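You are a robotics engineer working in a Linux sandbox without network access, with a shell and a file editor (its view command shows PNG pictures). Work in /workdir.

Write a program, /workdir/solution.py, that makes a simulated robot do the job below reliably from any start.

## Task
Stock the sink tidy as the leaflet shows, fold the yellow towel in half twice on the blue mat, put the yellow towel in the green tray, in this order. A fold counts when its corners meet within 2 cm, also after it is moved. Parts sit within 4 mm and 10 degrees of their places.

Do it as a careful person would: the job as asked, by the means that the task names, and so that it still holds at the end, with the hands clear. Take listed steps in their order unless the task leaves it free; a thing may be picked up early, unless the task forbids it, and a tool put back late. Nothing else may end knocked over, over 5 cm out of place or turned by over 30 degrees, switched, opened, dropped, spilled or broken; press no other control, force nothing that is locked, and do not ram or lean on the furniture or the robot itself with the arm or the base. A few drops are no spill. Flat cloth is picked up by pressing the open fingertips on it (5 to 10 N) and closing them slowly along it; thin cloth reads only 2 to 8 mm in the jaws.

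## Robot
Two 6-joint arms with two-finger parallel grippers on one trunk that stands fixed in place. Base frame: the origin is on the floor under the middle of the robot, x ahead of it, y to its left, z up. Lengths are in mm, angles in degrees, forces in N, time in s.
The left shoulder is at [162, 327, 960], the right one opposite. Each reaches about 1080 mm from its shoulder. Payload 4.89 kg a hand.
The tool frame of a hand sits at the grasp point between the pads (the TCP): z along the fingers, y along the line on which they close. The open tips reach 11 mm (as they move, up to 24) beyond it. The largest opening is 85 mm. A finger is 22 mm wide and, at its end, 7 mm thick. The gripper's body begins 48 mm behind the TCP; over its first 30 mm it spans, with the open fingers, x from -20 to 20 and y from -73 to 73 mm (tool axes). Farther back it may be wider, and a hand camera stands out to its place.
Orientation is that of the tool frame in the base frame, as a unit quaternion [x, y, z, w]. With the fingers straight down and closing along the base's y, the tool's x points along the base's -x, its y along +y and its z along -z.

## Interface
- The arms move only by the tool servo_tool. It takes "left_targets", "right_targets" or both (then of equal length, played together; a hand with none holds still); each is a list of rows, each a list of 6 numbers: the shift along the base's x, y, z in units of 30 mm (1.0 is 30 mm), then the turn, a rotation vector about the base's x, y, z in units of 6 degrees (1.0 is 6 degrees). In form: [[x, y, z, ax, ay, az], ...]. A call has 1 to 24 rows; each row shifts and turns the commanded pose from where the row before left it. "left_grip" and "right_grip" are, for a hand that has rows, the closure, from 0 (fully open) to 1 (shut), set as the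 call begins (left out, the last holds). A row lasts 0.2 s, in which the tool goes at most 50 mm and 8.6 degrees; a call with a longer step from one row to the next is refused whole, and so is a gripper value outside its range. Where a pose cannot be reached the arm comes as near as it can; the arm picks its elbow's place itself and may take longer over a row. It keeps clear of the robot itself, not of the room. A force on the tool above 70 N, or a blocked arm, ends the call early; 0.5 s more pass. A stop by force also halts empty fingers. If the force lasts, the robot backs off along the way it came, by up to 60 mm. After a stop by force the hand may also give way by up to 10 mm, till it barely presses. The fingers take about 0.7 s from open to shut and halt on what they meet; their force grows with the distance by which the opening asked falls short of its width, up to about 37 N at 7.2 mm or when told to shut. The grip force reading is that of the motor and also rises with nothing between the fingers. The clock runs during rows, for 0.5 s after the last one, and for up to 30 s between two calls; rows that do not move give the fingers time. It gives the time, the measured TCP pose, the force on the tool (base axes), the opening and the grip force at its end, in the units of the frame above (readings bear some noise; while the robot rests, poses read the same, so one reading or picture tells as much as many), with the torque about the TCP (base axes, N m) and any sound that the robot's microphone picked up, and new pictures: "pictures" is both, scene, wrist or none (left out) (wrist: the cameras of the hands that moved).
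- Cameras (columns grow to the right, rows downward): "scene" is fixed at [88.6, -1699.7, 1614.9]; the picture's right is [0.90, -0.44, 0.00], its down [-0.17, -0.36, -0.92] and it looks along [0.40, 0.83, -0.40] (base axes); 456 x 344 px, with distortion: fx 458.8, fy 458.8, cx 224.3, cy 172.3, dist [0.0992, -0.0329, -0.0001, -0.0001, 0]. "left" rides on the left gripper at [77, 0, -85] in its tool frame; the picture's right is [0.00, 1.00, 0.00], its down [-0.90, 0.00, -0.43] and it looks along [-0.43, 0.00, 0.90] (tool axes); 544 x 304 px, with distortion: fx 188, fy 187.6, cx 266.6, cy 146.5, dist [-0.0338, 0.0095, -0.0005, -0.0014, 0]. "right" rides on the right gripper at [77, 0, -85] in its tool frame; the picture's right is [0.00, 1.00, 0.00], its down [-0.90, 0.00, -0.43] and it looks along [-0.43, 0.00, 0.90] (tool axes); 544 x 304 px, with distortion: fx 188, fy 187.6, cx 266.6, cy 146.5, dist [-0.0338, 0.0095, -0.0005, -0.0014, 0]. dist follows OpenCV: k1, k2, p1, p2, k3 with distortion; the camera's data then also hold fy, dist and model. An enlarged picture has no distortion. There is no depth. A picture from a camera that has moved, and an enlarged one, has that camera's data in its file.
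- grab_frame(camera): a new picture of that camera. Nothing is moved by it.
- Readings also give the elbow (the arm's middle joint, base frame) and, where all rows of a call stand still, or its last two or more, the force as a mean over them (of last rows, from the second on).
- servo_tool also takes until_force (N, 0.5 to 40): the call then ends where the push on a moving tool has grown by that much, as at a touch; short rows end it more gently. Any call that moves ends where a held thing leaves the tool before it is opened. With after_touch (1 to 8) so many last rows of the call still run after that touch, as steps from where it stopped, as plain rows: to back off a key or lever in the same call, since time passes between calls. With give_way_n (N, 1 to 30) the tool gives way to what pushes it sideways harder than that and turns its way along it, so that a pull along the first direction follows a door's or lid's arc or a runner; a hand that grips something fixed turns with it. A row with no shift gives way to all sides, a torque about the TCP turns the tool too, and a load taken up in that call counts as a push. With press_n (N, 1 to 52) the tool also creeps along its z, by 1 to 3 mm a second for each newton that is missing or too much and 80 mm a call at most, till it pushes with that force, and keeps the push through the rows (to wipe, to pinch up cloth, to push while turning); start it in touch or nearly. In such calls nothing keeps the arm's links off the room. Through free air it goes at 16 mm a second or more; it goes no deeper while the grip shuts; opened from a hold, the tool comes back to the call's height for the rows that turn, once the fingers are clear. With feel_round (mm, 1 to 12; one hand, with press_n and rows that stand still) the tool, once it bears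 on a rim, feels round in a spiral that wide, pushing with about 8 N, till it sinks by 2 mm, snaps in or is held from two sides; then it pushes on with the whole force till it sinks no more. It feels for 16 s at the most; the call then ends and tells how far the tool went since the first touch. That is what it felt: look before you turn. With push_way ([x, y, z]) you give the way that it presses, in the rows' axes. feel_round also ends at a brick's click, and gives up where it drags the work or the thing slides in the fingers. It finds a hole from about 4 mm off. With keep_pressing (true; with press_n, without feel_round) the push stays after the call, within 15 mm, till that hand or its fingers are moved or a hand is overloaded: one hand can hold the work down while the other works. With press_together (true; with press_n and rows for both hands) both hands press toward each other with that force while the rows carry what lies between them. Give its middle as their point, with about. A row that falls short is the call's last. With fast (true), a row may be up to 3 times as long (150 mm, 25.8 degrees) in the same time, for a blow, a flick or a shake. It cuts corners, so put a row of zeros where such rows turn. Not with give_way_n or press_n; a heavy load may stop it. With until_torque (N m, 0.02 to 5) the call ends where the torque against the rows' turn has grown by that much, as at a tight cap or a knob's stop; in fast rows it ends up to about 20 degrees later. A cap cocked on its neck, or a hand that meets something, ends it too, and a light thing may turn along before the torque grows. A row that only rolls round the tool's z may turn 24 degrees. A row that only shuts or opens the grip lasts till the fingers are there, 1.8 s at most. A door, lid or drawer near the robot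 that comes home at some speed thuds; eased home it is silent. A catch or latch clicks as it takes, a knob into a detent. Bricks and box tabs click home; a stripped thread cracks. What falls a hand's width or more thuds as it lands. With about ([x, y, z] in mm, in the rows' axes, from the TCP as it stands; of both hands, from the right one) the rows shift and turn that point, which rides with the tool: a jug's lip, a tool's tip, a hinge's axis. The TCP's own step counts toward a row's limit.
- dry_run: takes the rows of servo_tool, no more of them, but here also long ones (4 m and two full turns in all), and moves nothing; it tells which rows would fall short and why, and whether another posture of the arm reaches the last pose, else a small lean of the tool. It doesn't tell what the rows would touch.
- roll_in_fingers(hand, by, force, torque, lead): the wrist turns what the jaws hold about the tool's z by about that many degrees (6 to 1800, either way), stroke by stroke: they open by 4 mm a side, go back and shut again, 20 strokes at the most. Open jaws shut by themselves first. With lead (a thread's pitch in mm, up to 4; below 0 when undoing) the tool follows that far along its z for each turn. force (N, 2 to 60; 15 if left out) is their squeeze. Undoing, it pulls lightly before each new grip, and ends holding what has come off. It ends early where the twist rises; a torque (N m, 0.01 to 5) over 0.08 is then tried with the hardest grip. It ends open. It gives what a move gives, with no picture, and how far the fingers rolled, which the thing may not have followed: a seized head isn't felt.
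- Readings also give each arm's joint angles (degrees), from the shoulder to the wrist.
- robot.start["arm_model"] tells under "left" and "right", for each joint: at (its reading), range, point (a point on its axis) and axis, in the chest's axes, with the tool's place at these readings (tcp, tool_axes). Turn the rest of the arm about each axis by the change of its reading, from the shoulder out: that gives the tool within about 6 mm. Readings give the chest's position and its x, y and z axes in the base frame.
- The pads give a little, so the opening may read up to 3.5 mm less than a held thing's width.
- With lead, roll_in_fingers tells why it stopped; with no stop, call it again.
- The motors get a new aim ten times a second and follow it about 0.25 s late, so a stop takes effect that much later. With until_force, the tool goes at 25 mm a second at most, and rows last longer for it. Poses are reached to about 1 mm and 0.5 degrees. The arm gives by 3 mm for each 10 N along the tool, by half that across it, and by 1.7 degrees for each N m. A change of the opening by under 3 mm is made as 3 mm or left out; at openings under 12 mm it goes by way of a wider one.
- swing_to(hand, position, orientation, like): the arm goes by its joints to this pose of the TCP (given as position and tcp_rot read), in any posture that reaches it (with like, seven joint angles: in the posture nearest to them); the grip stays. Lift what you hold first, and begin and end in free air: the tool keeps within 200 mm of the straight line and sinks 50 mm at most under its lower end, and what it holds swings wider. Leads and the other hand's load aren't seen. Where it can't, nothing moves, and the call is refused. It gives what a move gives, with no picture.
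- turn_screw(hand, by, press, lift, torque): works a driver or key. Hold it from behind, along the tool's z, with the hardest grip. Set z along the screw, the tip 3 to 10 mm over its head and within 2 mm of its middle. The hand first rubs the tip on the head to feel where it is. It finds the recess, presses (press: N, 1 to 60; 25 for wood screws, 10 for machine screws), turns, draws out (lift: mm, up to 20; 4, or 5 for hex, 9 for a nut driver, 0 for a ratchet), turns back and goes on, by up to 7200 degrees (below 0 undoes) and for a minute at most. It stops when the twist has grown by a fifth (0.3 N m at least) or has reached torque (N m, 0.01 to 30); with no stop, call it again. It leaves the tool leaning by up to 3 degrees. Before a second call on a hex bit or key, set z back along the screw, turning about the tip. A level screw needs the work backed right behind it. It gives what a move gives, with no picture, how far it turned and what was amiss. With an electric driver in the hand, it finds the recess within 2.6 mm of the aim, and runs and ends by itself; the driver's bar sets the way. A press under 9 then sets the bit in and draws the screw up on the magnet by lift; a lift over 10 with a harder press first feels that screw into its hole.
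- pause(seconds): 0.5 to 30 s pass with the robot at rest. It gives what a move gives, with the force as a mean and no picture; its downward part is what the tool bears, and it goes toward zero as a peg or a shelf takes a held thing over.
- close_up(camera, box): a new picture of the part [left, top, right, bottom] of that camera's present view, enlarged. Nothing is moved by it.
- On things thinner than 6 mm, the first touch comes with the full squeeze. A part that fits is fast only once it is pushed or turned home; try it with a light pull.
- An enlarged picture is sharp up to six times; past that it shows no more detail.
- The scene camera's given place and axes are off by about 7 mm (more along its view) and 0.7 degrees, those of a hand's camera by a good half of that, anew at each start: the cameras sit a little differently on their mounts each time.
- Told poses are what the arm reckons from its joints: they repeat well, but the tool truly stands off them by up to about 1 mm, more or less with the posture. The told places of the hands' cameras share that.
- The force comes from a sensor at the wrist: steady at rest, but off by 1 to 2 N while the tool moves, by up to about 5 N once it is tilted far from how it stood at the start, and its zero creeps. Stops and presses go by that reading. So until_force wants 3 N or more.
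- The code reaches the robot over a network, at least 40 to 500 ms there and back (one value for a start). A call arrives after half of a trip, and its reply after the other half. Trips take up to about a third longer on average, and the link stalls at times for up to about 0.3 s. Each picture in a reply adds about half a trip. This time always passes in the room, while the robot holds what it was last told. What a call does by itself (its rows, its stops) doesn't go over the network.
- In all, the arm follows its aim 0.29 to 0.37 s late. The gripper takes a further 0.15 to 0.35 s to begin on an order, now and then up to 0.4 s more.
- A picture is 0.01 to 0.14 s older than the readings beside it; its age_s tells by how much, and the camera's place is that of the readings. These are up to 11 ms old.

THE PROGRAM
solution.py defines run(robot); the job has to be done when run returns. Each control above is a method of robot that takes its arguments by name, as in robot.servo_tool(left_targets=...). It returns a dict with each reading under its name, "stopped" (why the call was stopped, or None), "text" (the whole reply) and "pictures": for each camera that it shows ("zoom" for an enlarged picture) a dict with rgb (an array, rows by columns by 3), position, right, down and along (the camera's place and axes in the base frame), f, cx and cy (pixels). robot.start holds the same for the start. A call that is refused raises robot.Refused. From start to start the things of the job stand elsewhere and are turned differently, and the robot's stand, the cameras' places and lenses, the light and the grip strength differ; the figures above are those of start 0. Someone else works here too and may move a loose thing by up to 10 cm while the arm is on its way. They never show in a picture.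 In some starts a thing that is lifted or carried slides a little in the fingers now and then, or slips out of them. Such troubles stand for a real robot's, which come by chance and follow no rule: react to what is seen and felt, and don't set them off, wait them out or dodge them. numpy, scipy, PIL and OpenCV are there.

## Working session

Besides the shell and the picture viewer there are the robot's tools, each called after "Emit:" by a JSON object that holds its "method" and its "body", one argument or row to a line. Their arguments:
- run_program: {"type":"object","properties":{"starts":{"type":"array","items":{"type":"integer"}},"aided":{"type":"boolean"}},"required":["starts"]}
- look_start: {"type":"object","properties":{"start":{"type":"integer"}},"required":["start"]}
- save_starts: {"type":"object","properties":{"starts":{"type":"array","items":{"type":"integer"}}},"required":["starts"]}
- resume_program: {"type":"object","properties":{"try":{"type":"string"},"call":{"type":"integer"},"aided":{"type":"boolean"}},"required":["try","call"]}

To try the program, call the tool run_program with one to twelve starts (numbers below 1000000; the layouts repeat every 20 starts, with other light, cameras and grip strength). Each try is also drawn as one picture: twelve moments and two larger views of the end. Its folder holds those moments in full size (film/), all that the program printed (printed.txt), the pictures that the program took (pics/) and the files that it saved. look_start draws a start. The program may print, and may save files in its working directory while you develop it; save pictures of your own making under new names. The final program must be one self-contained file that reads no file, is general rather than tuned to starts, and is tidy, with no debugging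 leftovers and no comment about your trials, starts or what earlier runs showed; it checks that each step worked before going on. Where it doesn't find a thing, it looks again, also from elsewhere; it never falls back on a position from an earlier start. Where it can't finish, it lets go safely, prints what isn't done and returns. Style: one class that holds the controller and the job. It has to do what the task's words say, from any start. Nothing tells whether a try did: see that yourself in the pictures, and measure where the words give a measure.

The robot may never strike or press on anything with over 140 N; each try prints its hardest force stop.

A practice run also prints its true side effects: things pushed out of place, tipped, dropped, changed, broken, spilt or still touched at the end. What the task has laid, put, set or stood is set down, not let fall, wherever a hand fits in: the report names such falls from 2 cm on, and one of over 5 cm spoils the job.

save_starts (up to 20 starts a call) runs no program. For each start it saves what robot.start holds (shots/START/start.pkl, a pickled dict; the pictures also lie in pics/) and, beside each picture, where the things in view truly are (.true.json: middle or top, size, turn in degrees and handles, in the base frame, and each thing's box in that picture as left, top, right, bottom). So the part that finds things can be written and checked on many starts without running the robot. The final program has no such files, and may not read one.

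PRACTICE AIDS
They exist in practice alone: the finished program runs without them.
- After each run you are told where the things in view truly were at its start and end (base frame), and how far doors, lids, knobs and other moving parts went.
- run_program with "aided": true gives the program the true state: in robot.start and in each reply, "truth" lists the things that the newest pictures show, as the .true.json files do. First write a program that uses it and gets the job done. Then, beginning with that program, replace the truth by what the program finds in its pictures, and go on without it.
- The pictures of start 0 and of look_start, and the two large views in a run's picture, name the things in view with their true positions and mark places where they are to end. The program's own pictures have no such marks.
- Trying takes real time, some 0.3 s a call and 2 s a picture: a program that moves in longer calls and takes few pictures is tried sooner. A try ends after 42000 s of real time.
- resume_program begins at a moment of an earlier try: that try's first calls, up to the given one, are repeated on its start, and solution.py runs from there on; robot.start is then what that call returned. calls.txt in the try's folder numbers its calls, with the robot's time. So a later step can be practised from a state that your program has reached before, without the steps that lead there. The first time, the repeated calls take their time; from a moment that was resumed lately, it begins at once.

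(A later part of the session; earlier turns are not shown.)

View /workdir/tmp/m.png

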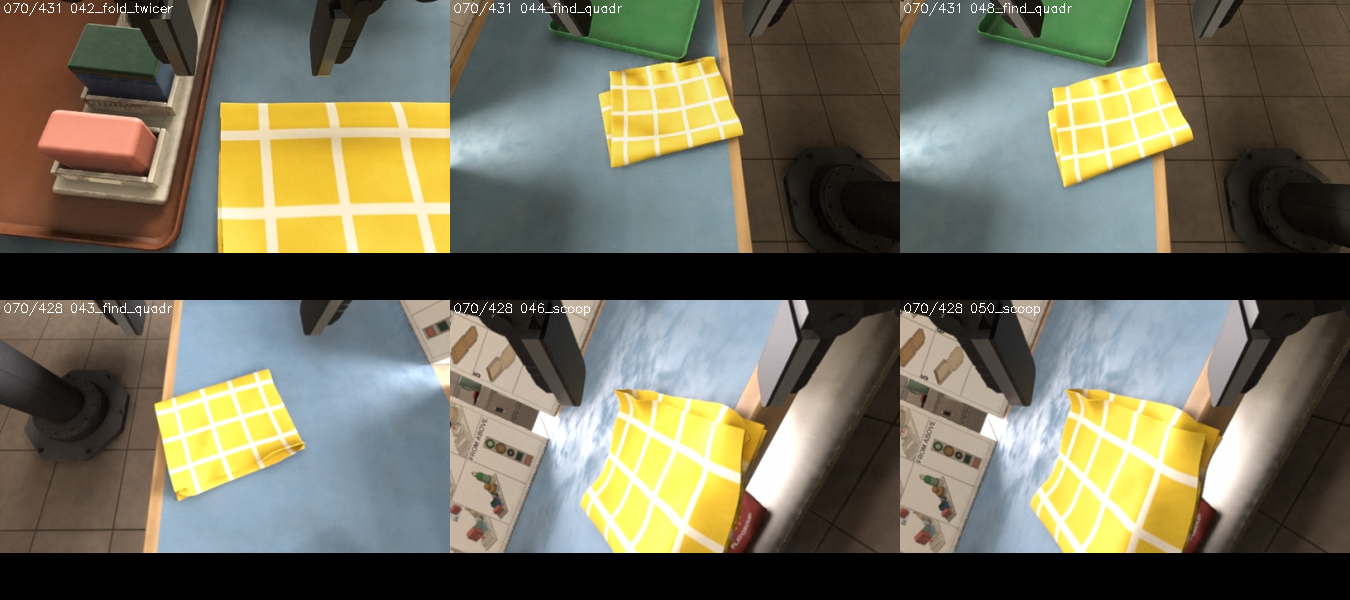

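```bash
cd /workdir; ls; wc -l src/*.py; cat src/cloth.py
```

```text
__pycache__
bench.py
build.py
dev2.py
dev3.py
dev4.py
dev5.py
dev6.py
dev7.py
devlib.py
mont.py
pics
runs
shots
solution.py
src
start0
tmp
   719 src/cloth.py
    28 src/job.py
   256 src/motion.py
   370 src/sight.py
   274 src/tidy.py
    74 src/towel.py
  1721 total
import itertools
from sight import *

WIDTH, LENGTH = 290.0, 392.0
HALF = 202.0
MARGIN = 30.0
DEPTH = 275.0
LAYER = 1.06
BRINK = -18.5
JUT = 22.0
JUTS = (19, 24, 29)
HEM, CREASE = (1, 42), (2, 50)
SLANT = 10.0
SCOOP = 52.0
DRAW = 372.0
FREE = 375.0


class Cloth:
    @staticmethod
    def grid(middle, half, z):
        x, y = np.meshgrid(*(np.arange(-half, half + 1.0) + value for value in middle))
        return np.dstack([x, y, 0 * x + z])

    def top_view(self, picture, middle, half, z=TABLE + 2):
        """The mat about a spot as seen from above, a pixel a millimetre: how surely each point shows the towel,
        shows the bare table, and shows one of the towel's white lines."""
        grid = self.grid(middle, half, z)
        pixels = self.project(picture, grid)
        rgb = self.sample(picture["rgb"].astype(np.float32), pixels)
        red, green, blue = cv2.split(rgb * self.gains[picture["hand"]] + 6)
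        clear = self.sample(picture["clear"], pixels) > 0.99
        warmth, depth = (red - blue) / (red + blue), (grid[..., :2] - self.origin) @ self.back
        redness, on_mat = (red - green) / np.maximum(green - blue, 8), depth > 3
        yellow = (red > 0.9 * green) & np.where(on_mat, (green > 1.42 * blue) & (redness < 0.72), (green > 1.8 * blue) & (redness < 0.55))
        glare = (rgb[..., :2].min(-1) > 205) & (rgb[..., 2] < rgb[..., 0] + 4) & (depth < 415) & (on_mat | (redness < 0.3))
        behind = grid[..., :2] - grid[0, 0, :2] + (7 - depth[..., None]) * self.back
        glare &= on_mat | (depth < BRINK - 3) | (self.sample((yellow | glare).astype(np.float32), behind) > 0.5)
        labels = cv2.connectedComponents(cv2.morphologyEx((yellow | glare).astype(np.uint8), cv2.MORPH_OPEN, np.ones((3, 3))))[1]
        solid = (labels > 0) & (np.bincount(labels.ravel(), yellow.ravel()) > 30)[labels]
        near = cv2.morphologyEx(solid.astype(np.uint8), cv2.MORPH_CLOSE, cv2.getStructuringElement(cv2.MORPH_ELLIPSE, (21, 21))) > 0
        towel = clear & (solid | near & ((warmth > 0.02) | (rgb.min(-1) > 235)))
        full = cv2.dilate(warmth * solid, np.ones((13, 13)))
        stripe = np.clip(2.5 * (1 - warmth / np.maximum(full, 0.1)) - 0.5, 0, 1) * towel
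        return np.dstack([towel, clear & ~towel, stripe]).astype(np.float32)

    def find_corners(self, picture, middle, half):
        """The towel's corners that lie flat and free on the table, best first, as (score, [x, y, first, second]):
        the towel lies anticlockwise from the first edge's bearing to the second's. A true corner is sharp and
        shows a plain square within two white lines."""
        layers = self.top_view(picture, middle, half)
        towel, bare, stripe = cv2.split(cv2.GaussianBlur(layers, (0, 0), 1.0))
        share = cv2.filter2D(layers[..., 0], -1, cv2.getStructuringElement(cv2.MORPH_ELLIPSE, (37, 37)) / 1030)
        run = np.arange(3.0, 32, 2)
        square = np.stack(np.meshgrid(run[1:9], run[1:9]), -1).reshape(-1, 2)

        def mean(layer, points, places):
            places = np.atleast_2d(places)
            edges = self.heading(places[:, 2:]).transpose(1, 2, 0)
            return self.sample(layer, places[:, None, :2] + np.asarray(points) @ edges).mean(1)

        def beside(off):
            return np.c_[run, off + 0 * run], np.c_[off + 0 * run, run]

        found = []
        grid = np.stack(np.meshgrid(*[np.linspace(-1, 1, 5)] * 4), -1).reshape(-1, 4) * [1, 1, 2.5, 2.5]
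        for contour in cv2.findContours(layers[..., 0].astype(np.uint8), cv2.RETR_EXTERNAL, cv2.CHAIN_APPROX_NONE)[0]:
            rim = contour[:, 0]
            shares = share[rim[:, 1], rim[:, 0]]
            lowest = np.min([np.roll(shares, k) for k in range(-8, 9)], 0)
            for k in np.flatnonzero((shares == lowest) & (shares < 0.4) & (len(rim) > 150)):
                inward = self.bearing(rim[(k + 20) % len(rim)] + rim[k - 20] - 2.0 * rim[k])
                place = np.r_[rim[k], inward - 43, inward + 43]
                for span in (5, 2.5, 1.2, 0.6):
                    tries = place + span * grid
                    fits = mean(towel, np.vstack(beside(1.5)), tries) + mean(bare, np.vstack(beside(-1.5)), tries) - 1
                    fits -= np.maximum(np.abs(tries[:, 3] - tries[:, 2] - 86) - 6, 0) / 80
                    place = tries[np.argmax(fits)]
                lines = np.max([[mean(stripe, line, place)[0] for line in beside(off)] for off in range(24, 37)], 0)
                faults = 3 * mean(stripe, square, place) + 1.5 - mean(bare, np.vstack(beside(-8)), place)
                faults -= mean(towel, [(2, 2), (1.5, 4), (4, 1.5)], place) / 2
                found.append((fits.max() + lines.mean() / 2 + lines.min() / 2 - faults[0], place + [*(middle - half), 0, 0]))
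        found.sort(key=lambda corner: -corner[0])
        return [(score, place) for k, (score, place) in enumerate(found)
                if all(np.linalg.norm((place - better)[:2]) > 10 for _, better in found[:k])]

    def look_down(self, hand, middle, reach):
        return self.look(hand, self.ring(TABLE, reach) + [*middle, 0])

    def find_outlines(self, hand, middle, reach, whole=False):
        """The outlines of the towel's pieces about a spot, as a hand's camera shows them, the largest first. A whole
        outline also runs along what hides the towel."""
        towel, bare, stripe = cv2.split(self.top_view(self.look_down(hand, middle, reach), middle, reach))
        self.stripes = stripe, middle - reach
        contours = cv2.findContours(towel.astype(np.uint8), cv2.RETR_EXTERNAL, cv2.CHAIN_APPROX_NONE)[0]
        rims = [contour[:, 0] for contour in sorted(contours, key=cv2.contourArea, reverse=True)] or [np.zeros((0, 2), int)]
        bare = cv2.dilate(bare, np.ones((3, 3))) > 0
        return [rim[whole | bare[rim[:, 1], rim[:, 0]]] + middle - reach for rim in rims]

    def margin(self, start, end, inward):
        """By how much the nearest white line of the newest view lies farther inside an edge than it does inside a hem."""
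        (stripe, corner), offsets = self.stripes, np.arange(-27.0, 28)
        points = np.linspace(start, end, 30) + (MARGIN + offsets[:, None, None]) * inward - corner
        return offsets[np.argmax(np.convolve(self.sample(stripe, points).mean(1) - np.abs(offsets) / 300, np.ones(7), "same"))]

    def tips_of(self, rim, chord):
        """The tips of an outline, sharpest first, as (point, bearing into the cloth, angle)."""
        first, second = (np.degrees(np.arctan2(*(np.roll(rim, step, 0) - rim).T[::-1])) for step in (chord, -chord))
        angle = (second - first) % 360
        sharp = (angle > 24) & (angle < 122) & (angle == np.min([np.roll(angle, k) for k in range(-10, 11)], 0))
        tips = []
        for k in np.flatnonzero(sharp & (len(rim) > 4 * chord)):
            close, inward = np.roll(rim, 8 - k, 0)[:17], first[k] + angle[k] / 2
            tips.append((close[np.argmin(close @ self.heading(inward))], inward, angle[k]))
        return sorted(tips, key=lambda tip: tip[2])

    def find_tip(self, hand, near, way, reach=40, chord=22):
        """The tip of the towel, within reach of a spot, that points along `way` and sticks out farthest, or None."""
        tips = [tip for rim in self.find_outlines(hand, near, reach + 35, True) if len(rim) for tip in self.tips_of(rim, chord)
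                if np.linalg.norm(tip[0] - near) < reach and self.unit(way) @ self.heading(tip[1]) < -0.5]
        return max(tips, key=lambda tip: tip[0] @ way, default=None)

    def look_over(self, hand, middle, height):
        self.park(OTHER[hand])
        self.view(hand, middle, height, self.near_turn(self.bearing(self.aside), 0, 180))
        if self.mounts[hand][1] < 0.52:
            self.calibrate(hand)

    def find_brink(self, hand):
        """Sights the front edges of the mat and the table from close by."""
        def put(points, tries):
            return self.placed(points, np.c_[self.spot(0) + tries[:, :1] * self.back, self.bearing(self.back) + tries[:, 1]])

        outline = self.lines(*[[(depth, -170, TABLE), (depth, 170, TABLE)] for depth in (0, BRINK)], pitch=4)
        self.park(OTHER[hand])
        self.view(hand, self.spot(65), 90, self.near_turn(self.bearing(self.back), 10, 180))
        self.calibrate(hand)
        (shift, turn), _ = self.snap(self.look(hand), outline, put, np.zeros(2), (18, 2))
        front, self.back = self.spot(shift), self.heading(self.bearing(self.back) + turn)
        self.aside = self.left_of(self.back)
        self.origin = front - self.lane * self.aside

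    def depth(self, point):
        return (point[..., :2] - self.origin) @ self.back

    def find_tray(self, hand):
        """Sights the green tray from above."""
        middle = self.blocks["green tray"][0]
        self.look_over(hand, middle, 280)
        picture = self.look(hand)
        filled = self.tint(picture, ["green", "moss"])
        green = np.min([self.sample(filled, self.project(picture, self.grid(middle, 300, TABLE + z))) for z in (10, 28)], 0)
        box = self.patch(green > 0.5, self.grid(middle, 300, 0), 20000)
        if box is None:
            raise Trouble("the green tray was not found")
        self.blocks["green tray"] = (*box, TABLE + 28)

    def spot(self, depth, across=0.0):
        """A point of the mat: so far behind its front edge, and so far to the left of the free lane's middle."""
        return self.origin + depth * self.back + (self.lane + across) * self.aside

    def find_lane(self, corners, depth=0.0, slant=0.0):
        """Chooses the strip of the mat to work on: near both arms, and so that an outline with these corners (back,
        left, up), turned and set so far back, is clear of the trays and what stands on them."""
        self.lane, lanes = 0.0, np.arange(-330, 331, 3.0)
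        rim = self.lines([*corners, corners[0]], pitch=15)[0]
        rim = self.placed(np.vstack([rim, rim * [1, 0.4, 1]]), [*self.spot(depth), self.bearing(self.back) + slant])
        rim[..., 2] = np.where(rim[..., 2] > 0, TABLE + rim[..., 2], 0)
        rims = rim + lanes[:, None, None] * np.r_[self.aside, 0]
        away = np.linalg.norm(rims.mean(1)[:, :2] - (600, -80), axis=1)
        self.lane = lanes[np.argmin(away / 5 - np.minimum(self.distance(rims).min(1), 30))]

    def over(self, depth, across, height, yaw, lean=(0.0, 0.0)):
        return self.pose(self.spot(depth, across), TABLE + height, yaw, lean), None

    @staticmethod
    def tilt(layers, gap):
        """The roll at which one finger stands on so many layers of cloth, and the other on the mat."""
        return np.degrees(np.arcsin(layers * LAYER / (gap + 7)))

    def pinch_poses(self, grips, kind, flip):
        """The poses at which pinches begin, pitched as far as it takes to keep all their stages in reach."""
        (layers, opening), wishes, rolls = kind, {}, {}
        first = self.tilt(layers, opening)
        for hand, (point, inward, yaw) in grips.items():
            rolls[hand] = first if inward @ (point - [60, 420 * SIDE[hand]]) > 0 else self.tilt(layers, 16) + 2
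            wishes[hand] = self.pose(point + inward * opening / 2, TABLE + 1, yaw, inward * rolls[hand]), self.heading(yaw)
        poses = self.fit(wishes, opening, flip)
        for hand, q in poses.items():
            pitch = q[4:] @ wishes[hand][1]
            q += np.r_[wishes[hand][1] * np.clip(pitch / 1.5, -8, 8), 11 * abs(np.sin(np.radians(pitch))), 0, (first - rolls[hand]) * grips[hand][1]]
        return poses

    def load(self, hand):
        return np.r_[self.state[hand + "_ft_force"], self.state[hand + "_wrist_torque"]]

    def pinch(self, grips, kind):
        """Pinches up cloth for {hand: (where the outer finger sets down, the way to the inner one, yaw)}. The inner
        finger pins the layers while the outer one slides on the mat and arches them; the torque tells whether
        both bear. Returns whether each hand holds cloth."""
        def imbalance(hand):
            (x, y), load = grips[hand][1], self.load(hand) - free[hand]
            lever = (1000 * load[3:5] @ [y, -x] - TIP * load[:2] @ [x, y]) / max(load[2], 3)
            return np.clip(lever / (self.state[hand + "_finger_gap"] / 2 + 3.5), -1, 1) - 0.2

        def stroke(gap, shift, rolls):
            count, order = max(1, int(shift / 2.5)), {}
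            for hand, (_, (x, y), _) in grips.items():
                row = np.r_[np.array([x, y, 0]) * (shift - TIP * np.radians(rolls(hand))) / 30, np.array([y, -x, 0]) * rolls(hand) / 6]
                order.update({hand + "_targets": [(row / count).tolist()] * count + STILL * 2, hand + "_grip": 1 - gap / 85})
            self.must(self.servo(press_n=10, **order)["stopped"])

        (layers, opening), poses = kind, self.pinch_poses(grips, kind, False)
        gaps = np.linspace(opening, 16, round((opening - 4) / 12))
        for hand in sorted(poses, key=lambda hand: np.linalg.norm((self.where(hand) - poses[hand])[:2])):
            self.travel(hand, poses[hand] + [0, 0, 50, 0, 0, 0], gaps[0], TABLE + 80)
        self.must(self.move({hand: [q + [0, 0, 18, 0, 0, 0]] for hand, q in poses.items()}, step=18, rest=2))
        free = {hand: self.load(hand) for hand in grips}
        self.must(self.move({hand: [q + [0, 0, 6, 0, 0, 0], q] for hand, q in poses.items()}, step=18))
        stroke(gaps[0], 0, lambda hand: self.tilt(layers, gaps[0]) - self.where(hand)[4:] @ grips[hand][1])
        for _ in range(5):
            if all(abs(imbalance(hand)) < 0.35 and self.load(hand)[2] - free[hand][2] > 6 for hand in grips):
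                break
            stroke(gaps[0], 0, lambda hand: imbalance(hand) * (0.3 + abs(imbalance(hand)) / 2))
        for before, gap in zip(gaps, gaps[1:]):
            stroke(gap, (before - gap) / 2 + 5 * (gap == gaps[-1]),
                   lambda hand: self.tilt(layers, gap) - self.tilt(layers, before) + imbalance(hand) / 2)
        stroke(0, 0, lambda hand: 2)
        self.move({hand: [self.where(hand) + [0, 0, 4, 0, 0, 0]] for hand in grips}, gap=0, rest=2)
        return self.holds(grips, 2.25 * layers - 0.5)

    def holds(self, hands, least=0.5):
        return all(self.state[hand + "_finger_gap"] > least for hand in hands)

    def let_go(self, hands, opening=32, way=(0, 0)):
        self.jaws(hands, opening, rows=2)
        now = {hand: self.where(hand) for hand in hands}
        above = self.fit({hand: (q + [*np.multiply(way, 15), 90, 0, 0, 0], None) for hand, q in now.items()}, opening)
        self.move({hand: [q + [*np.multiply(way, 5), 28, 0, 0, 0], above[hand]] for hand, q in now.items()}, step=22)

    def hover(self, grips, kind, flip=False):
        """Brings the hands above their grips, to look from close by. Returns their yaws."""
< truncated lines 270-508 >
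...m, corners, flaws = self.find_quad(hand, middle, slant)
            if not attempt:
                self.check_fold(corners, width)
            middle, edge = sum(corners.values()) / 4, corners[1, -side] - corners[1, side]
            slant = self.near_turn(self.bearing(edge) - self.bearing(self.aside), 0, 180)
            for j in (1, -1):
                if flaws[-1, j] > 12 or self.depth(corners[-1, j]) < BRINK:
                    corners[-1, j] = corners[1, j] - HALF * self.heading(self.bearing(self.back) + slant)
            lack = self.depth(corners[-1, side]) - BRINK + jut
            if lack < 5:
                return corners
            room = self.distance(np.c_[np.linspace(corners[-1, side], corners[1, side], 9), np.zeros(9)]).min()
            turn = np.clip((8 - side * slant) / 20, 0, 1)
            point = corners[1, side] + edge / 2 + turn * (27 * self.unit(edge) - edge / 2)
            way = side * self.aside * np.clip((room - 10) / lack, -0.3, 0.4 * turn) - self.back
            start = rim[np.argmin(np.linalg.norm(rim - point, axis=1))] - 12 * way
            goal -= min(lack, 12) * (attempt > 0)
            self.shove(hand, start, start + way * max(self.depth(start) - goal, 20))
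            middle -= lack / 2 * self.back
        raise Trouble("the towel could not be slid to the table's edge")

    def scoop_poses(self, corner, spot, bearing, yaw, opening):
        """The way of the open fingers, pointing along a bearing, under a corner that juts out over the table's edge:
        the lower one rises close by that edge, and stops where the jaws will shut on `spot`."""
        (cos, sin), inward = self.heading(SCOOP), self.heading(bearing)
        half, short, oblique = opening / 2, 13 * (opening / 85) ** 2, inward @ self.aside
        catch = corner + 17 * np.sign((spot - corner) @ self.aside) * self.aside
        catch += self.back * (BRINK - 4.5 - 11 * abs(oblique) - self.depth(catch)) + inward * (half * cos + short * sin)
        away, low = catch - 36 * inward - 8 * self.back, 15 - 0.79 * opening
        swept = catch + self.back * min(0, (spot - catch) @ self.back)
        return np.array([self.pose(point, TABLE + up + half * sin - short * cos, yaw, SCOOP * inward)
                         for point, up in ((away, 50), (away, low), (catch, low), (swept, 7), (spot, 7))])

    def scoop_cost(self, hand, poses, opening):
        balls, radii, slack = self.arm(hand, poses, opening)
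        return 4 * max(0, 6 - (self.distance(balls) - radii).min()) + 4 * max(0, 12 - slack.min())

    def scoop(self, hand, poses, opening, least):
        """Takes all layers of a jutting corner by their faces. Backs out, and returns False, where the jaws hold less
        than they should."""
        self.travel(hand, poses[0], opening, TABLE + 70)
        self.must(self.move({hand: poses[1:3]}, step=15))
        self.must(self.move({hand: poses[3:]}, step=9, rest=1))
        self.jaws([hand], 0, rows=3)
        return self.holds([hand], least) or self.back_out(hand, poses, opening)

    def back_out(self, hand, poses, opening):
        self.jaws([hand], opening)
        self.must(self.move({hand: poses[-2::-1]}, step=15))
        return False

    def flatten(self, anew):
        """Lays the towel out again, from one end and then from the other, till its back edge lies flat and free; with
        `anew` it does so at least once. Returns that edge's ends."""
        for attempt in range(4):
            rim, corners, flaws = self.find_quad("right", self.spot(170))
            ends = self.by_hand(corners[1, 1], corners[1, -1])
            _, width, out = self.facing(ends, self.back)
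            if cv2.contourArea(rim.astype(np.float32)) < 0.36 * WIDTH * LENGTH:
                self.spread_out()
                continue
            if attempt >= anew and max(abs(width - WIDTH), flaws[1, 1], flaws[1, -1], abs(self.margin(*ends.values(), -out))) < 14:
                return ends
            self.find_lane([(depth, across, 0) for depth, across in ((0, -150), (0, 162), (240, 162), (240, -150))])
            poses, way = self.take_edge(ends, self.back)(self.edge(28))
            self.draw_up(poses, way, DRAW - 25)
            self.glide(poses, way, [(-270, 70), (-190, 24)], step=36)
            self.let_go(HANDS, way=-way)
            corners = self.find_quad("right", self.spot(170))[1]
            self.lay_forward(self.take_edge(self.by_hand(corners[-1, 1], corners[-1, -1]), way, WIDTH)(self.edge(DEPTH))[0])
        raise Trouble("the towel does not lie flat")

    def unfold(self):
        """Opens a first fold that is amiss: hangs the towel from its top layer, and lays it down again."""
        corners = self.find_quad("right", self.spot(70), SLANT)[1]
        self.find_open_lane()
        place = self.take_edge(self.by_hand(corners[-1, 1], corners[-1, -1]), -self.back, inset=62)
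        self.lay_forward(place(self.edge(DEPTH))[0], dict.fromkeys(HANDS, 62))

    def sight_tail(self, tail, way):
        """The ends of the towel's lower edge that is to lie at `tail`, from what of it is not over the brink, and
        the flaw of its inner corner."""
        outer, inner = sorted(HANDS, key=lambda hand: self.depth(tail[hand]))
        along = self.unit(tail[outer] - tail[inner])
        rim = self.find_outlines(inner, tail[inner] + 45 * along, 115)[0]
        corner, flaw = self.square_corner(rim, way, -along)
        rim = np.vstack([rim, self.find_outlines(outer, tail[outer] - 80 * along, 105)[0]])
        ahead, run = np.array([way, along]) @ (rim[self.depth(rim) > BRINK - 18] - corner).T
        hem = (run > 100) & (run < WIDTH - 30) & (np.abs(ahead) < 5 + run / 8)
        slope = np.median(ahead[hem] / run[hem]) if hem.sum() > 20 else 0
        return {inner: corner, outer: corner + WIDTH * (along + slope * way) + 4 * way}, flaw

    def fold_once(self, ends):
        """Hangs the towel from the ends of its back edge, draws it up till its lower end lies at the front, aslant
        and with the left corner jutting out, and turns the held edge over onto that."""
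        place = self.take_edge(ends, self.back, WIDTH)
        depth, half = BRINK - JUT + WIDTH / 2 * self.heading(SLANT)[1], WIDTH / 2
        self.find_lane([(0, -half, 0), (0, half + 14, 0), (200, half + 14, 0), (DRAW, half - 20, 45), (DRAW, -half, 45),
                        (200, -half, 0)], depth, SLANT)
        tail, more = self.edge(depth, SLANT), -np.inf
        outer, inner = sorted(HANDS, key=lambda hand: self.depth(tail[hand]))
        poses, way = place(tail)
        arch, extra = [(-305, 115), (-232, 165), (-150, 105), (-108, 77)], 0
        for attempt in range(6):
            if more <= 0:
                self.draw_up(poses, way, DRAW + extra)
            else:
                self.glide(poses, way, [*arch[-2::-1], (-DRAW - extra, 45)], step=26)
            self.glide(poses, way, arch, step=26, rest=1)
            seen, flaw = self.sight_tail(tail, way)
            ahead = {hand: (seen[hand] - tail[hand]) @ way for hand in HANDS}
            more = 0.6 * ahead[outer] + 0.4 * ahead[inner] if flaw < 16 or attempt > 2 else 0
            if 0 < abs(more) < 7:
                poses, way = place(seen)
                for hand, q in poses.items():
                    q[:2] -= way * np.clip(FREE - DRAW - extra - ahead[hand], -6, 35)
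                self.glide(poses, way, [(-75, 55)], step=20)
                return self.land(poses, way, HEM[1] - 8)
            extra = np.clip(extra + more, -60, 25)
        raise Trouble("the towel's lower half did not lie flat")

    def fold_twice(self):
        """Turns one half of the doubled towel over onto the other: one hand scoops up the open corner, and the
        other pinches the closed one."""
        kind = CREASE
        front, rear = self.near, OTHER[self.near]
        for jut in JUTS[:2]:
            corners = self.jut_out(rear, self.spot(60, 20), 1, WIDTH + 8, jut)
            held, far = ({front: corners[-1, j], rear: corners[1, j]} for j in (1, -1))
            way = self.facing(held, -self.aside)[2]
            along = self.unit(held[rear] - held[front])
            yaws = {hand: self.near_turn(self.bearing(way) + 90, self.azimuth(hand, held[hand]), 180) for hand in HANDS}
            self.park(rear)
            spot = held[front] + 42 * way + 14 * along
            plans = {skew: self.scoop_poses(held[front], spot, self.bearing(way) + skew, yaws[front] + skew, 56) for skew in (0, 10, 20, 30)}
            skew = min(plans, key=lambda skew: skew / 2 + self.scoop_cost(front, plans[skew], 56))
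            if self.scoop(front, plans[skew], 56, 2.0):
                break
        else:
            raise Trouble("the towel's open corner was not gripped")
        spots, yaws[front] = {front: spot}, yaws[front] + skew
        for _ in range(3):
            yaw = self.hover({rear: (held[rear] - 4 * way - 20 * along, way, yaws[rear])}, kind, flip=True)[rear]
            held[rear] = (self.find_end(rear, held[rear], -way, along, 30) or [held[rear]])[0]
            if self.pinch({rear: (held[rear] - 4 * way - 20 * along, way, yaw)}, kind):
                break
            self.let_go([rear], way=-way)
        else:
            self.back_out(front, plans[skew], 56)
            raise Trouble("the towel's closed corner was not gripped")
        spots[rear], yaws[rear] = held[rear] + (kind[1] - 8) * way - 20 * along, yaw
        offsets = {front: np.array([27, 11]), rear: np.array([kind[1] - 11, -20])}

        def over(ends, share, height):
            """The hands' poses at a share of their way to the mirror images of their spots at these ends."""
            edge = self.unit(ends[rear] - ends[front])
            out = self.facing(ends, way)[2]
            turn = self.near_turn(self.bearing(out) - self.bearing(way), 0)
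            return {hand: self.pose(spots[hand] + share * (ends[hand] + offsets[hand] @ [-out, edge] - spots[hand]), TABLE + height,
                                    yaws[hand] + share * (turn - 2 * skew * (hand == front))) for hand in HANDS}

        self.must(self.follow([{hand: (q, None) for hand, q in over(far, share, height).items()}
                               for share, height in ((0.06, 40), (0.27, 74), (0.57, 83), (0.8, 57))], step=22, rest=1))
        inset = kind[1] - 8
        self.land({hand: q + [*way * inset, 0, 0, 0, 0] for hand, q in over(far, 1, 0).items()}, way, inset, front)

    def plan_carry(self, hand, corner, diagonal):
        """The best scoop for the folded towel's open corner, the hand's pose as the towel hangs, its last pose in the
        tray and the way it goes there. Where the fingers come in askew to the diagonal, the hand is then pitched so that
        this hangs plumb. It stays tipped as in the scoop, for setting it upright would shift the layers."""
        middle, angle = self.blocks["green tray"][:2]
        plans = []
        for skew, off, lean in itertools.product((0, 10, 20, 30), (0, -8, 8), np.arange(SCOOP, 10, -8)):
            inward, final = diagonal - skew, self.near_turn(angle, self.bearing(self.back), 180) + 36.5 + off
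            turn, way = self.near_turn(final - inward, 0), -self.heading(final)
            yaw = self.near_turn(inward - 90, self.azimuth(hand, corner) - turn / 2, 180)
            poses = self.scoop_poses(corner, corner + 54 * self.heading(diagonal), inward, yaw, 72)
            hang, last = (self.tipped(self.pose(point, FOOT, yaw + by, skew * self.heading(inward + by - 90)), lean * self.heading(inward + by))
                          for point, by in ((poses[-1], 0), (middle + 72 * way, turn)))
            free, slack = self.room(hand, [last + [*(ahead * way), up, 0, 0, 0] for ahead, up in ((-216, 245), (0, 70), (45, 70))], 22)
            cost = 2 * max(0, 12 - slack.min()) + 2 * max(0, 12 - free.min()) + self.scoop_cost(hand, poses, 72)
            plans.append((cost + skew / 2 + abs(off) - lean, poses, hang, last, way))
        return min(plans, key=lambda plan: plan[0])[1:]

    def put_in_tray(self):
        """Scoops up the four corners together and trails the hanging towel into the green tray."""
        hand = "right"
        for jut in JUTS:
            corners = self.jut_out(hand, self.spot(90, -50), -1, WIDTH / 2 + 6, jut)
            self.find_tray(hand)
            poses, hang, last, way = self.plan_carry(hand, corners[-1, -1], self.bearing(corners[1, 1] - corners[-1, -1]))
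            if self.scoop(hand, poses, 72, 3.2):
                break
        else:
            raise Trouble("the towel's four corners were not gripped")
        self.glide({hand: hang}, self.unit(poses[-1, 4:]), [(14, 75), (45, 150), (90, 240)], step=26)
        self.blocks["green tray"] = (*self.blocks["green tray"][:3], FOOT)
        self.glide({hand: last}, way, [(-216, 250)], step=30, rest=1)
        self.glide({hand: last}, way, [(-216, 230), (-213, 214), (-176, 194), (-92, 125), (-25, 48), (0, 34)], step=24)
        self.jaws([hand], 22)
        self.must(self.follow([{hand: (last + [*way * ahead, up, 0, 0, 0], None)} for ahead, up in ((42, 46), (48, 95))], step=12, gap=22))
        corners = self.find_quad(hand, self.blocks["green tray"][0], self.bearing(-way) - 36.5 - self.bearing(self.back))[1]
        self.check_fold(corners, WIDTH / 2 + 6)

    def lay_off(self):
        """Lays the towel back on the mat, if a hand holds it. Returns whether one did."""
        now = {hand: self.where(hand) for hand in HANDS if self.laden(hand)}
        for hand in HANDS:
            if hand not in now and self.state[hand + "_finger_gap"] < 20:
                self.let_go([hand])
        if now:
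            shift = self.back * (DEPTH - np.mean([self.depth(q) for q in now.values()]))
            try:
                self.lay_forward({hand: self.pose(q[:2] + shift, TABLE, q[3]) for hand, q in now.items()})
            except (Trouble, self.robot.Refused):
                self.follow([{hand: (self.over(120, (self.where(hand)[:2] - self.spot(0)) @ self.aside, 30, q[3])) for hand, q in now.items()}])
                self.let_go(now)
        return bool(now)

    def find_open_lane(self):
        self.find_lane([(0, -WIDTH / 2, 0), (0, WIDTH / 2 + 12, 0), (DEPTH, WIDTH / 2 - 12, 0), (DEPTH, -WIDTH / 2 - 22, 0)])

    def fold_towel(self):
        self.find_open_lane()
        self.find_brink(self.near)
        opening, anew = self.spread_out, False
        for _ in range(4):
            halved = False
            try:
                if opening:
                    opening()
                self.fold_once(self.flatten(anew))
                halved = True
                return self.fold_twice()
            except (Trouble, self.robot.Refused) as trouble:
                print(f"Trying again: {trouble}.")
                laid = self.lay_off()
                opening, anew = self.unfold if halved and not laid else None, not (halved or laid)
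        raise Trouble("the towel is not folded")
```

```bash
cd /workdir; cat src/job.py; cat build.py; cat tmp/sol_full.py; cat dev7.py
```

```text
from tidy import *
from cloth import *


class Job:
    """Stocks the sink tidy, folds the towel twice and lays it into the green tray."""

    def __init__(self, robot):
        self.robot, self.state = robot, dict(robot.start)
        self.mounts = {hand: (np.zeros(4), -1) for hand in HANDS}
        self.gains, self.blocks, self.parts, self.homes = {}, {}, {}, {}
        self.origin = self.back = self.aside = self.near = self.lane = self.tidy = self.stripes = None

    def work(self):
        steps = [("finding the things", self.survey), ("stocking the sink tidy", self.stock_tidy),
                 ("folding the towel", self.fold_towel), ("putting the towel into the green tray", self.put_in_tray)]
        try:
            while steps:
                steps[0][1]()
                del steps[0]
        except (Trouble, self.robot.Refused) as trouble:
            print(f"Not done: {', '.join(name for name, _ in steps)} ({trouble}).")
        try:
            self.lay_off()
            for hand in HANDS:
                self.park(hand)
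        except (Trouble, self.robot.Refused) as trouble:
            print(f"The hands could not be taken clear ({trouble}).")
"""merges src/*.py into one self-contained file: python3 build.py OUT"""
import re,sys
head,body=[],[]
for name in ('job','motion','sight','tidy','cloth'):
    s=open(f'/workdir/src/{name}.py').read()
    s=re.sub(r'class Trouble\(Exception\):\n.*?\n\n\n','',s,flags=re.S)
    s=re.sub(r'^(import|from) .*\n','',s,flags=re.M)
    s=re.sub(r'^.*  # dev\n','',s,flags=re.M)
    top,rest=re.split(r'^class \w+:\n',s,flags=re.M)
    head.append(top.strip('\n'))
    title={'motion':'Moving the arms','sight':'Seeing','tidy':'The sink tidy','cloth':'The towel'}.get(name)
    body.append((f'    # ---- {title}\n\n' if title else '')+rest.strip('\n'))
out='import itertools\n\nimport cv2\nimport numpy as np\nfrom scipy.spatial.transform import Rotation as Rot\n\n'
out+='\n\n'.join(h for h in head if h)+'\n\n\nclass Job:\n'+'\n\n'.join(body)+'\n\n\ndef run(robot):\n    Job(robot).work()\n'
open(sys.argv[1],'w').write(out.replace('Trouble','RuntimeError'))
import sys; sys.path.insert(0,'/workdir')
from dev6 import *
class Job(CLog,Motion,Sight,Tidy,Cloth):
    force=False
    def fold_twice(s):
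        if s.force:
            s.force=False; s.find_quad('right',s.spot(60,20),SLANT); raise Trouble('forced')
        return super().fold_twice()
def run(robot):
    j=Job(); j.setup(robot); j.force=FORCE and int(robot.start['left_position'][0]*10)%4==0
    j.survey()
    try: j.stock_tidy()
    except Exception as e:
        j.say('FAIL',repr(e)[:80],traceback.format_exc()[-900:]); print('FAIL',repr(e)[:90]); j.park('left')
    try:
        j.fold_towel()
        j.put_in_tray()
    except Exception as e:
        j.say('FAIL',repr(e)[:80],traceback.format_exc()[-900:]); print('FAIL',repr(e)[:90])
    j.peek('end')
FORCE=True
"""helpers for resumed cloth experiments"""
from dev6 import *
import glob,re,ast
class Res(CLog):
    def restore(s,robot,run,k=-1):
        s.setup(robot); D=pickle.load(open(sorted(glob.glob(f'/workdir/runs/{run}/[0-9]*.pkl'))[k],'rb')); vars(s).update(D['me'])
        for h,m in re.findall(r'mount (\w+) (\[.*?\])',open(f'/workdir/runs/{run}/log.txt').read()): s.mounts[h]=(np.array(ast.literal_eval(m)),0.5)
        if not hasattr(s,'lane'): s.lane=(np.array(ast.literal_eval(re.findall(r'LANE (.*)',open(f'/workdir/runs/{run}/log.txt').read())[0]))-s.origin)@s.aside
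        s.wait(0.5); s.robot.start=dict(s.state,pictures={h:robot.grab_frame(camera=h)['pictures'][h] for h in HANDS})
    def zoom(s,tag,p,half=120,cam='scene'):
        if cam=='scene':
            if not hasattr(s,'scene'): s.scene=s.robot.grab_frame(camera='scene')['pictures']['scene']
            u=s.project(s.scene,np.array(p,float)); r=half*s.scene['f']/np.linalg.norm(np.array(p)-s.scene['position'])
            z=s.robot.close_up(camera='scene',box=[int(u[0]-r),int(u[1]-r*.75),int(u[0]+r),int(u[1]+r*.75)])['pictures']['zoom']
        else: z=Sight.look(s,cam,s.ring(p[2],half)+[*p[:2],0])
        s.k+=1; cv2.imwrite(f'{s.k:03d}_{tag}.png',z['rgb'][:,:,::-1]); c=s.corners()
        if c is not None: s.say('ZOOM',tag,I(s.wf(c)),s.op,'t',s.state['t'],'call',s.calls); print(tag,I(s.wf(c)),s.state['t'],s.calls)
        return c
    def wait(s,t): s.state.update(s.robot.pause(seconds=t))
```

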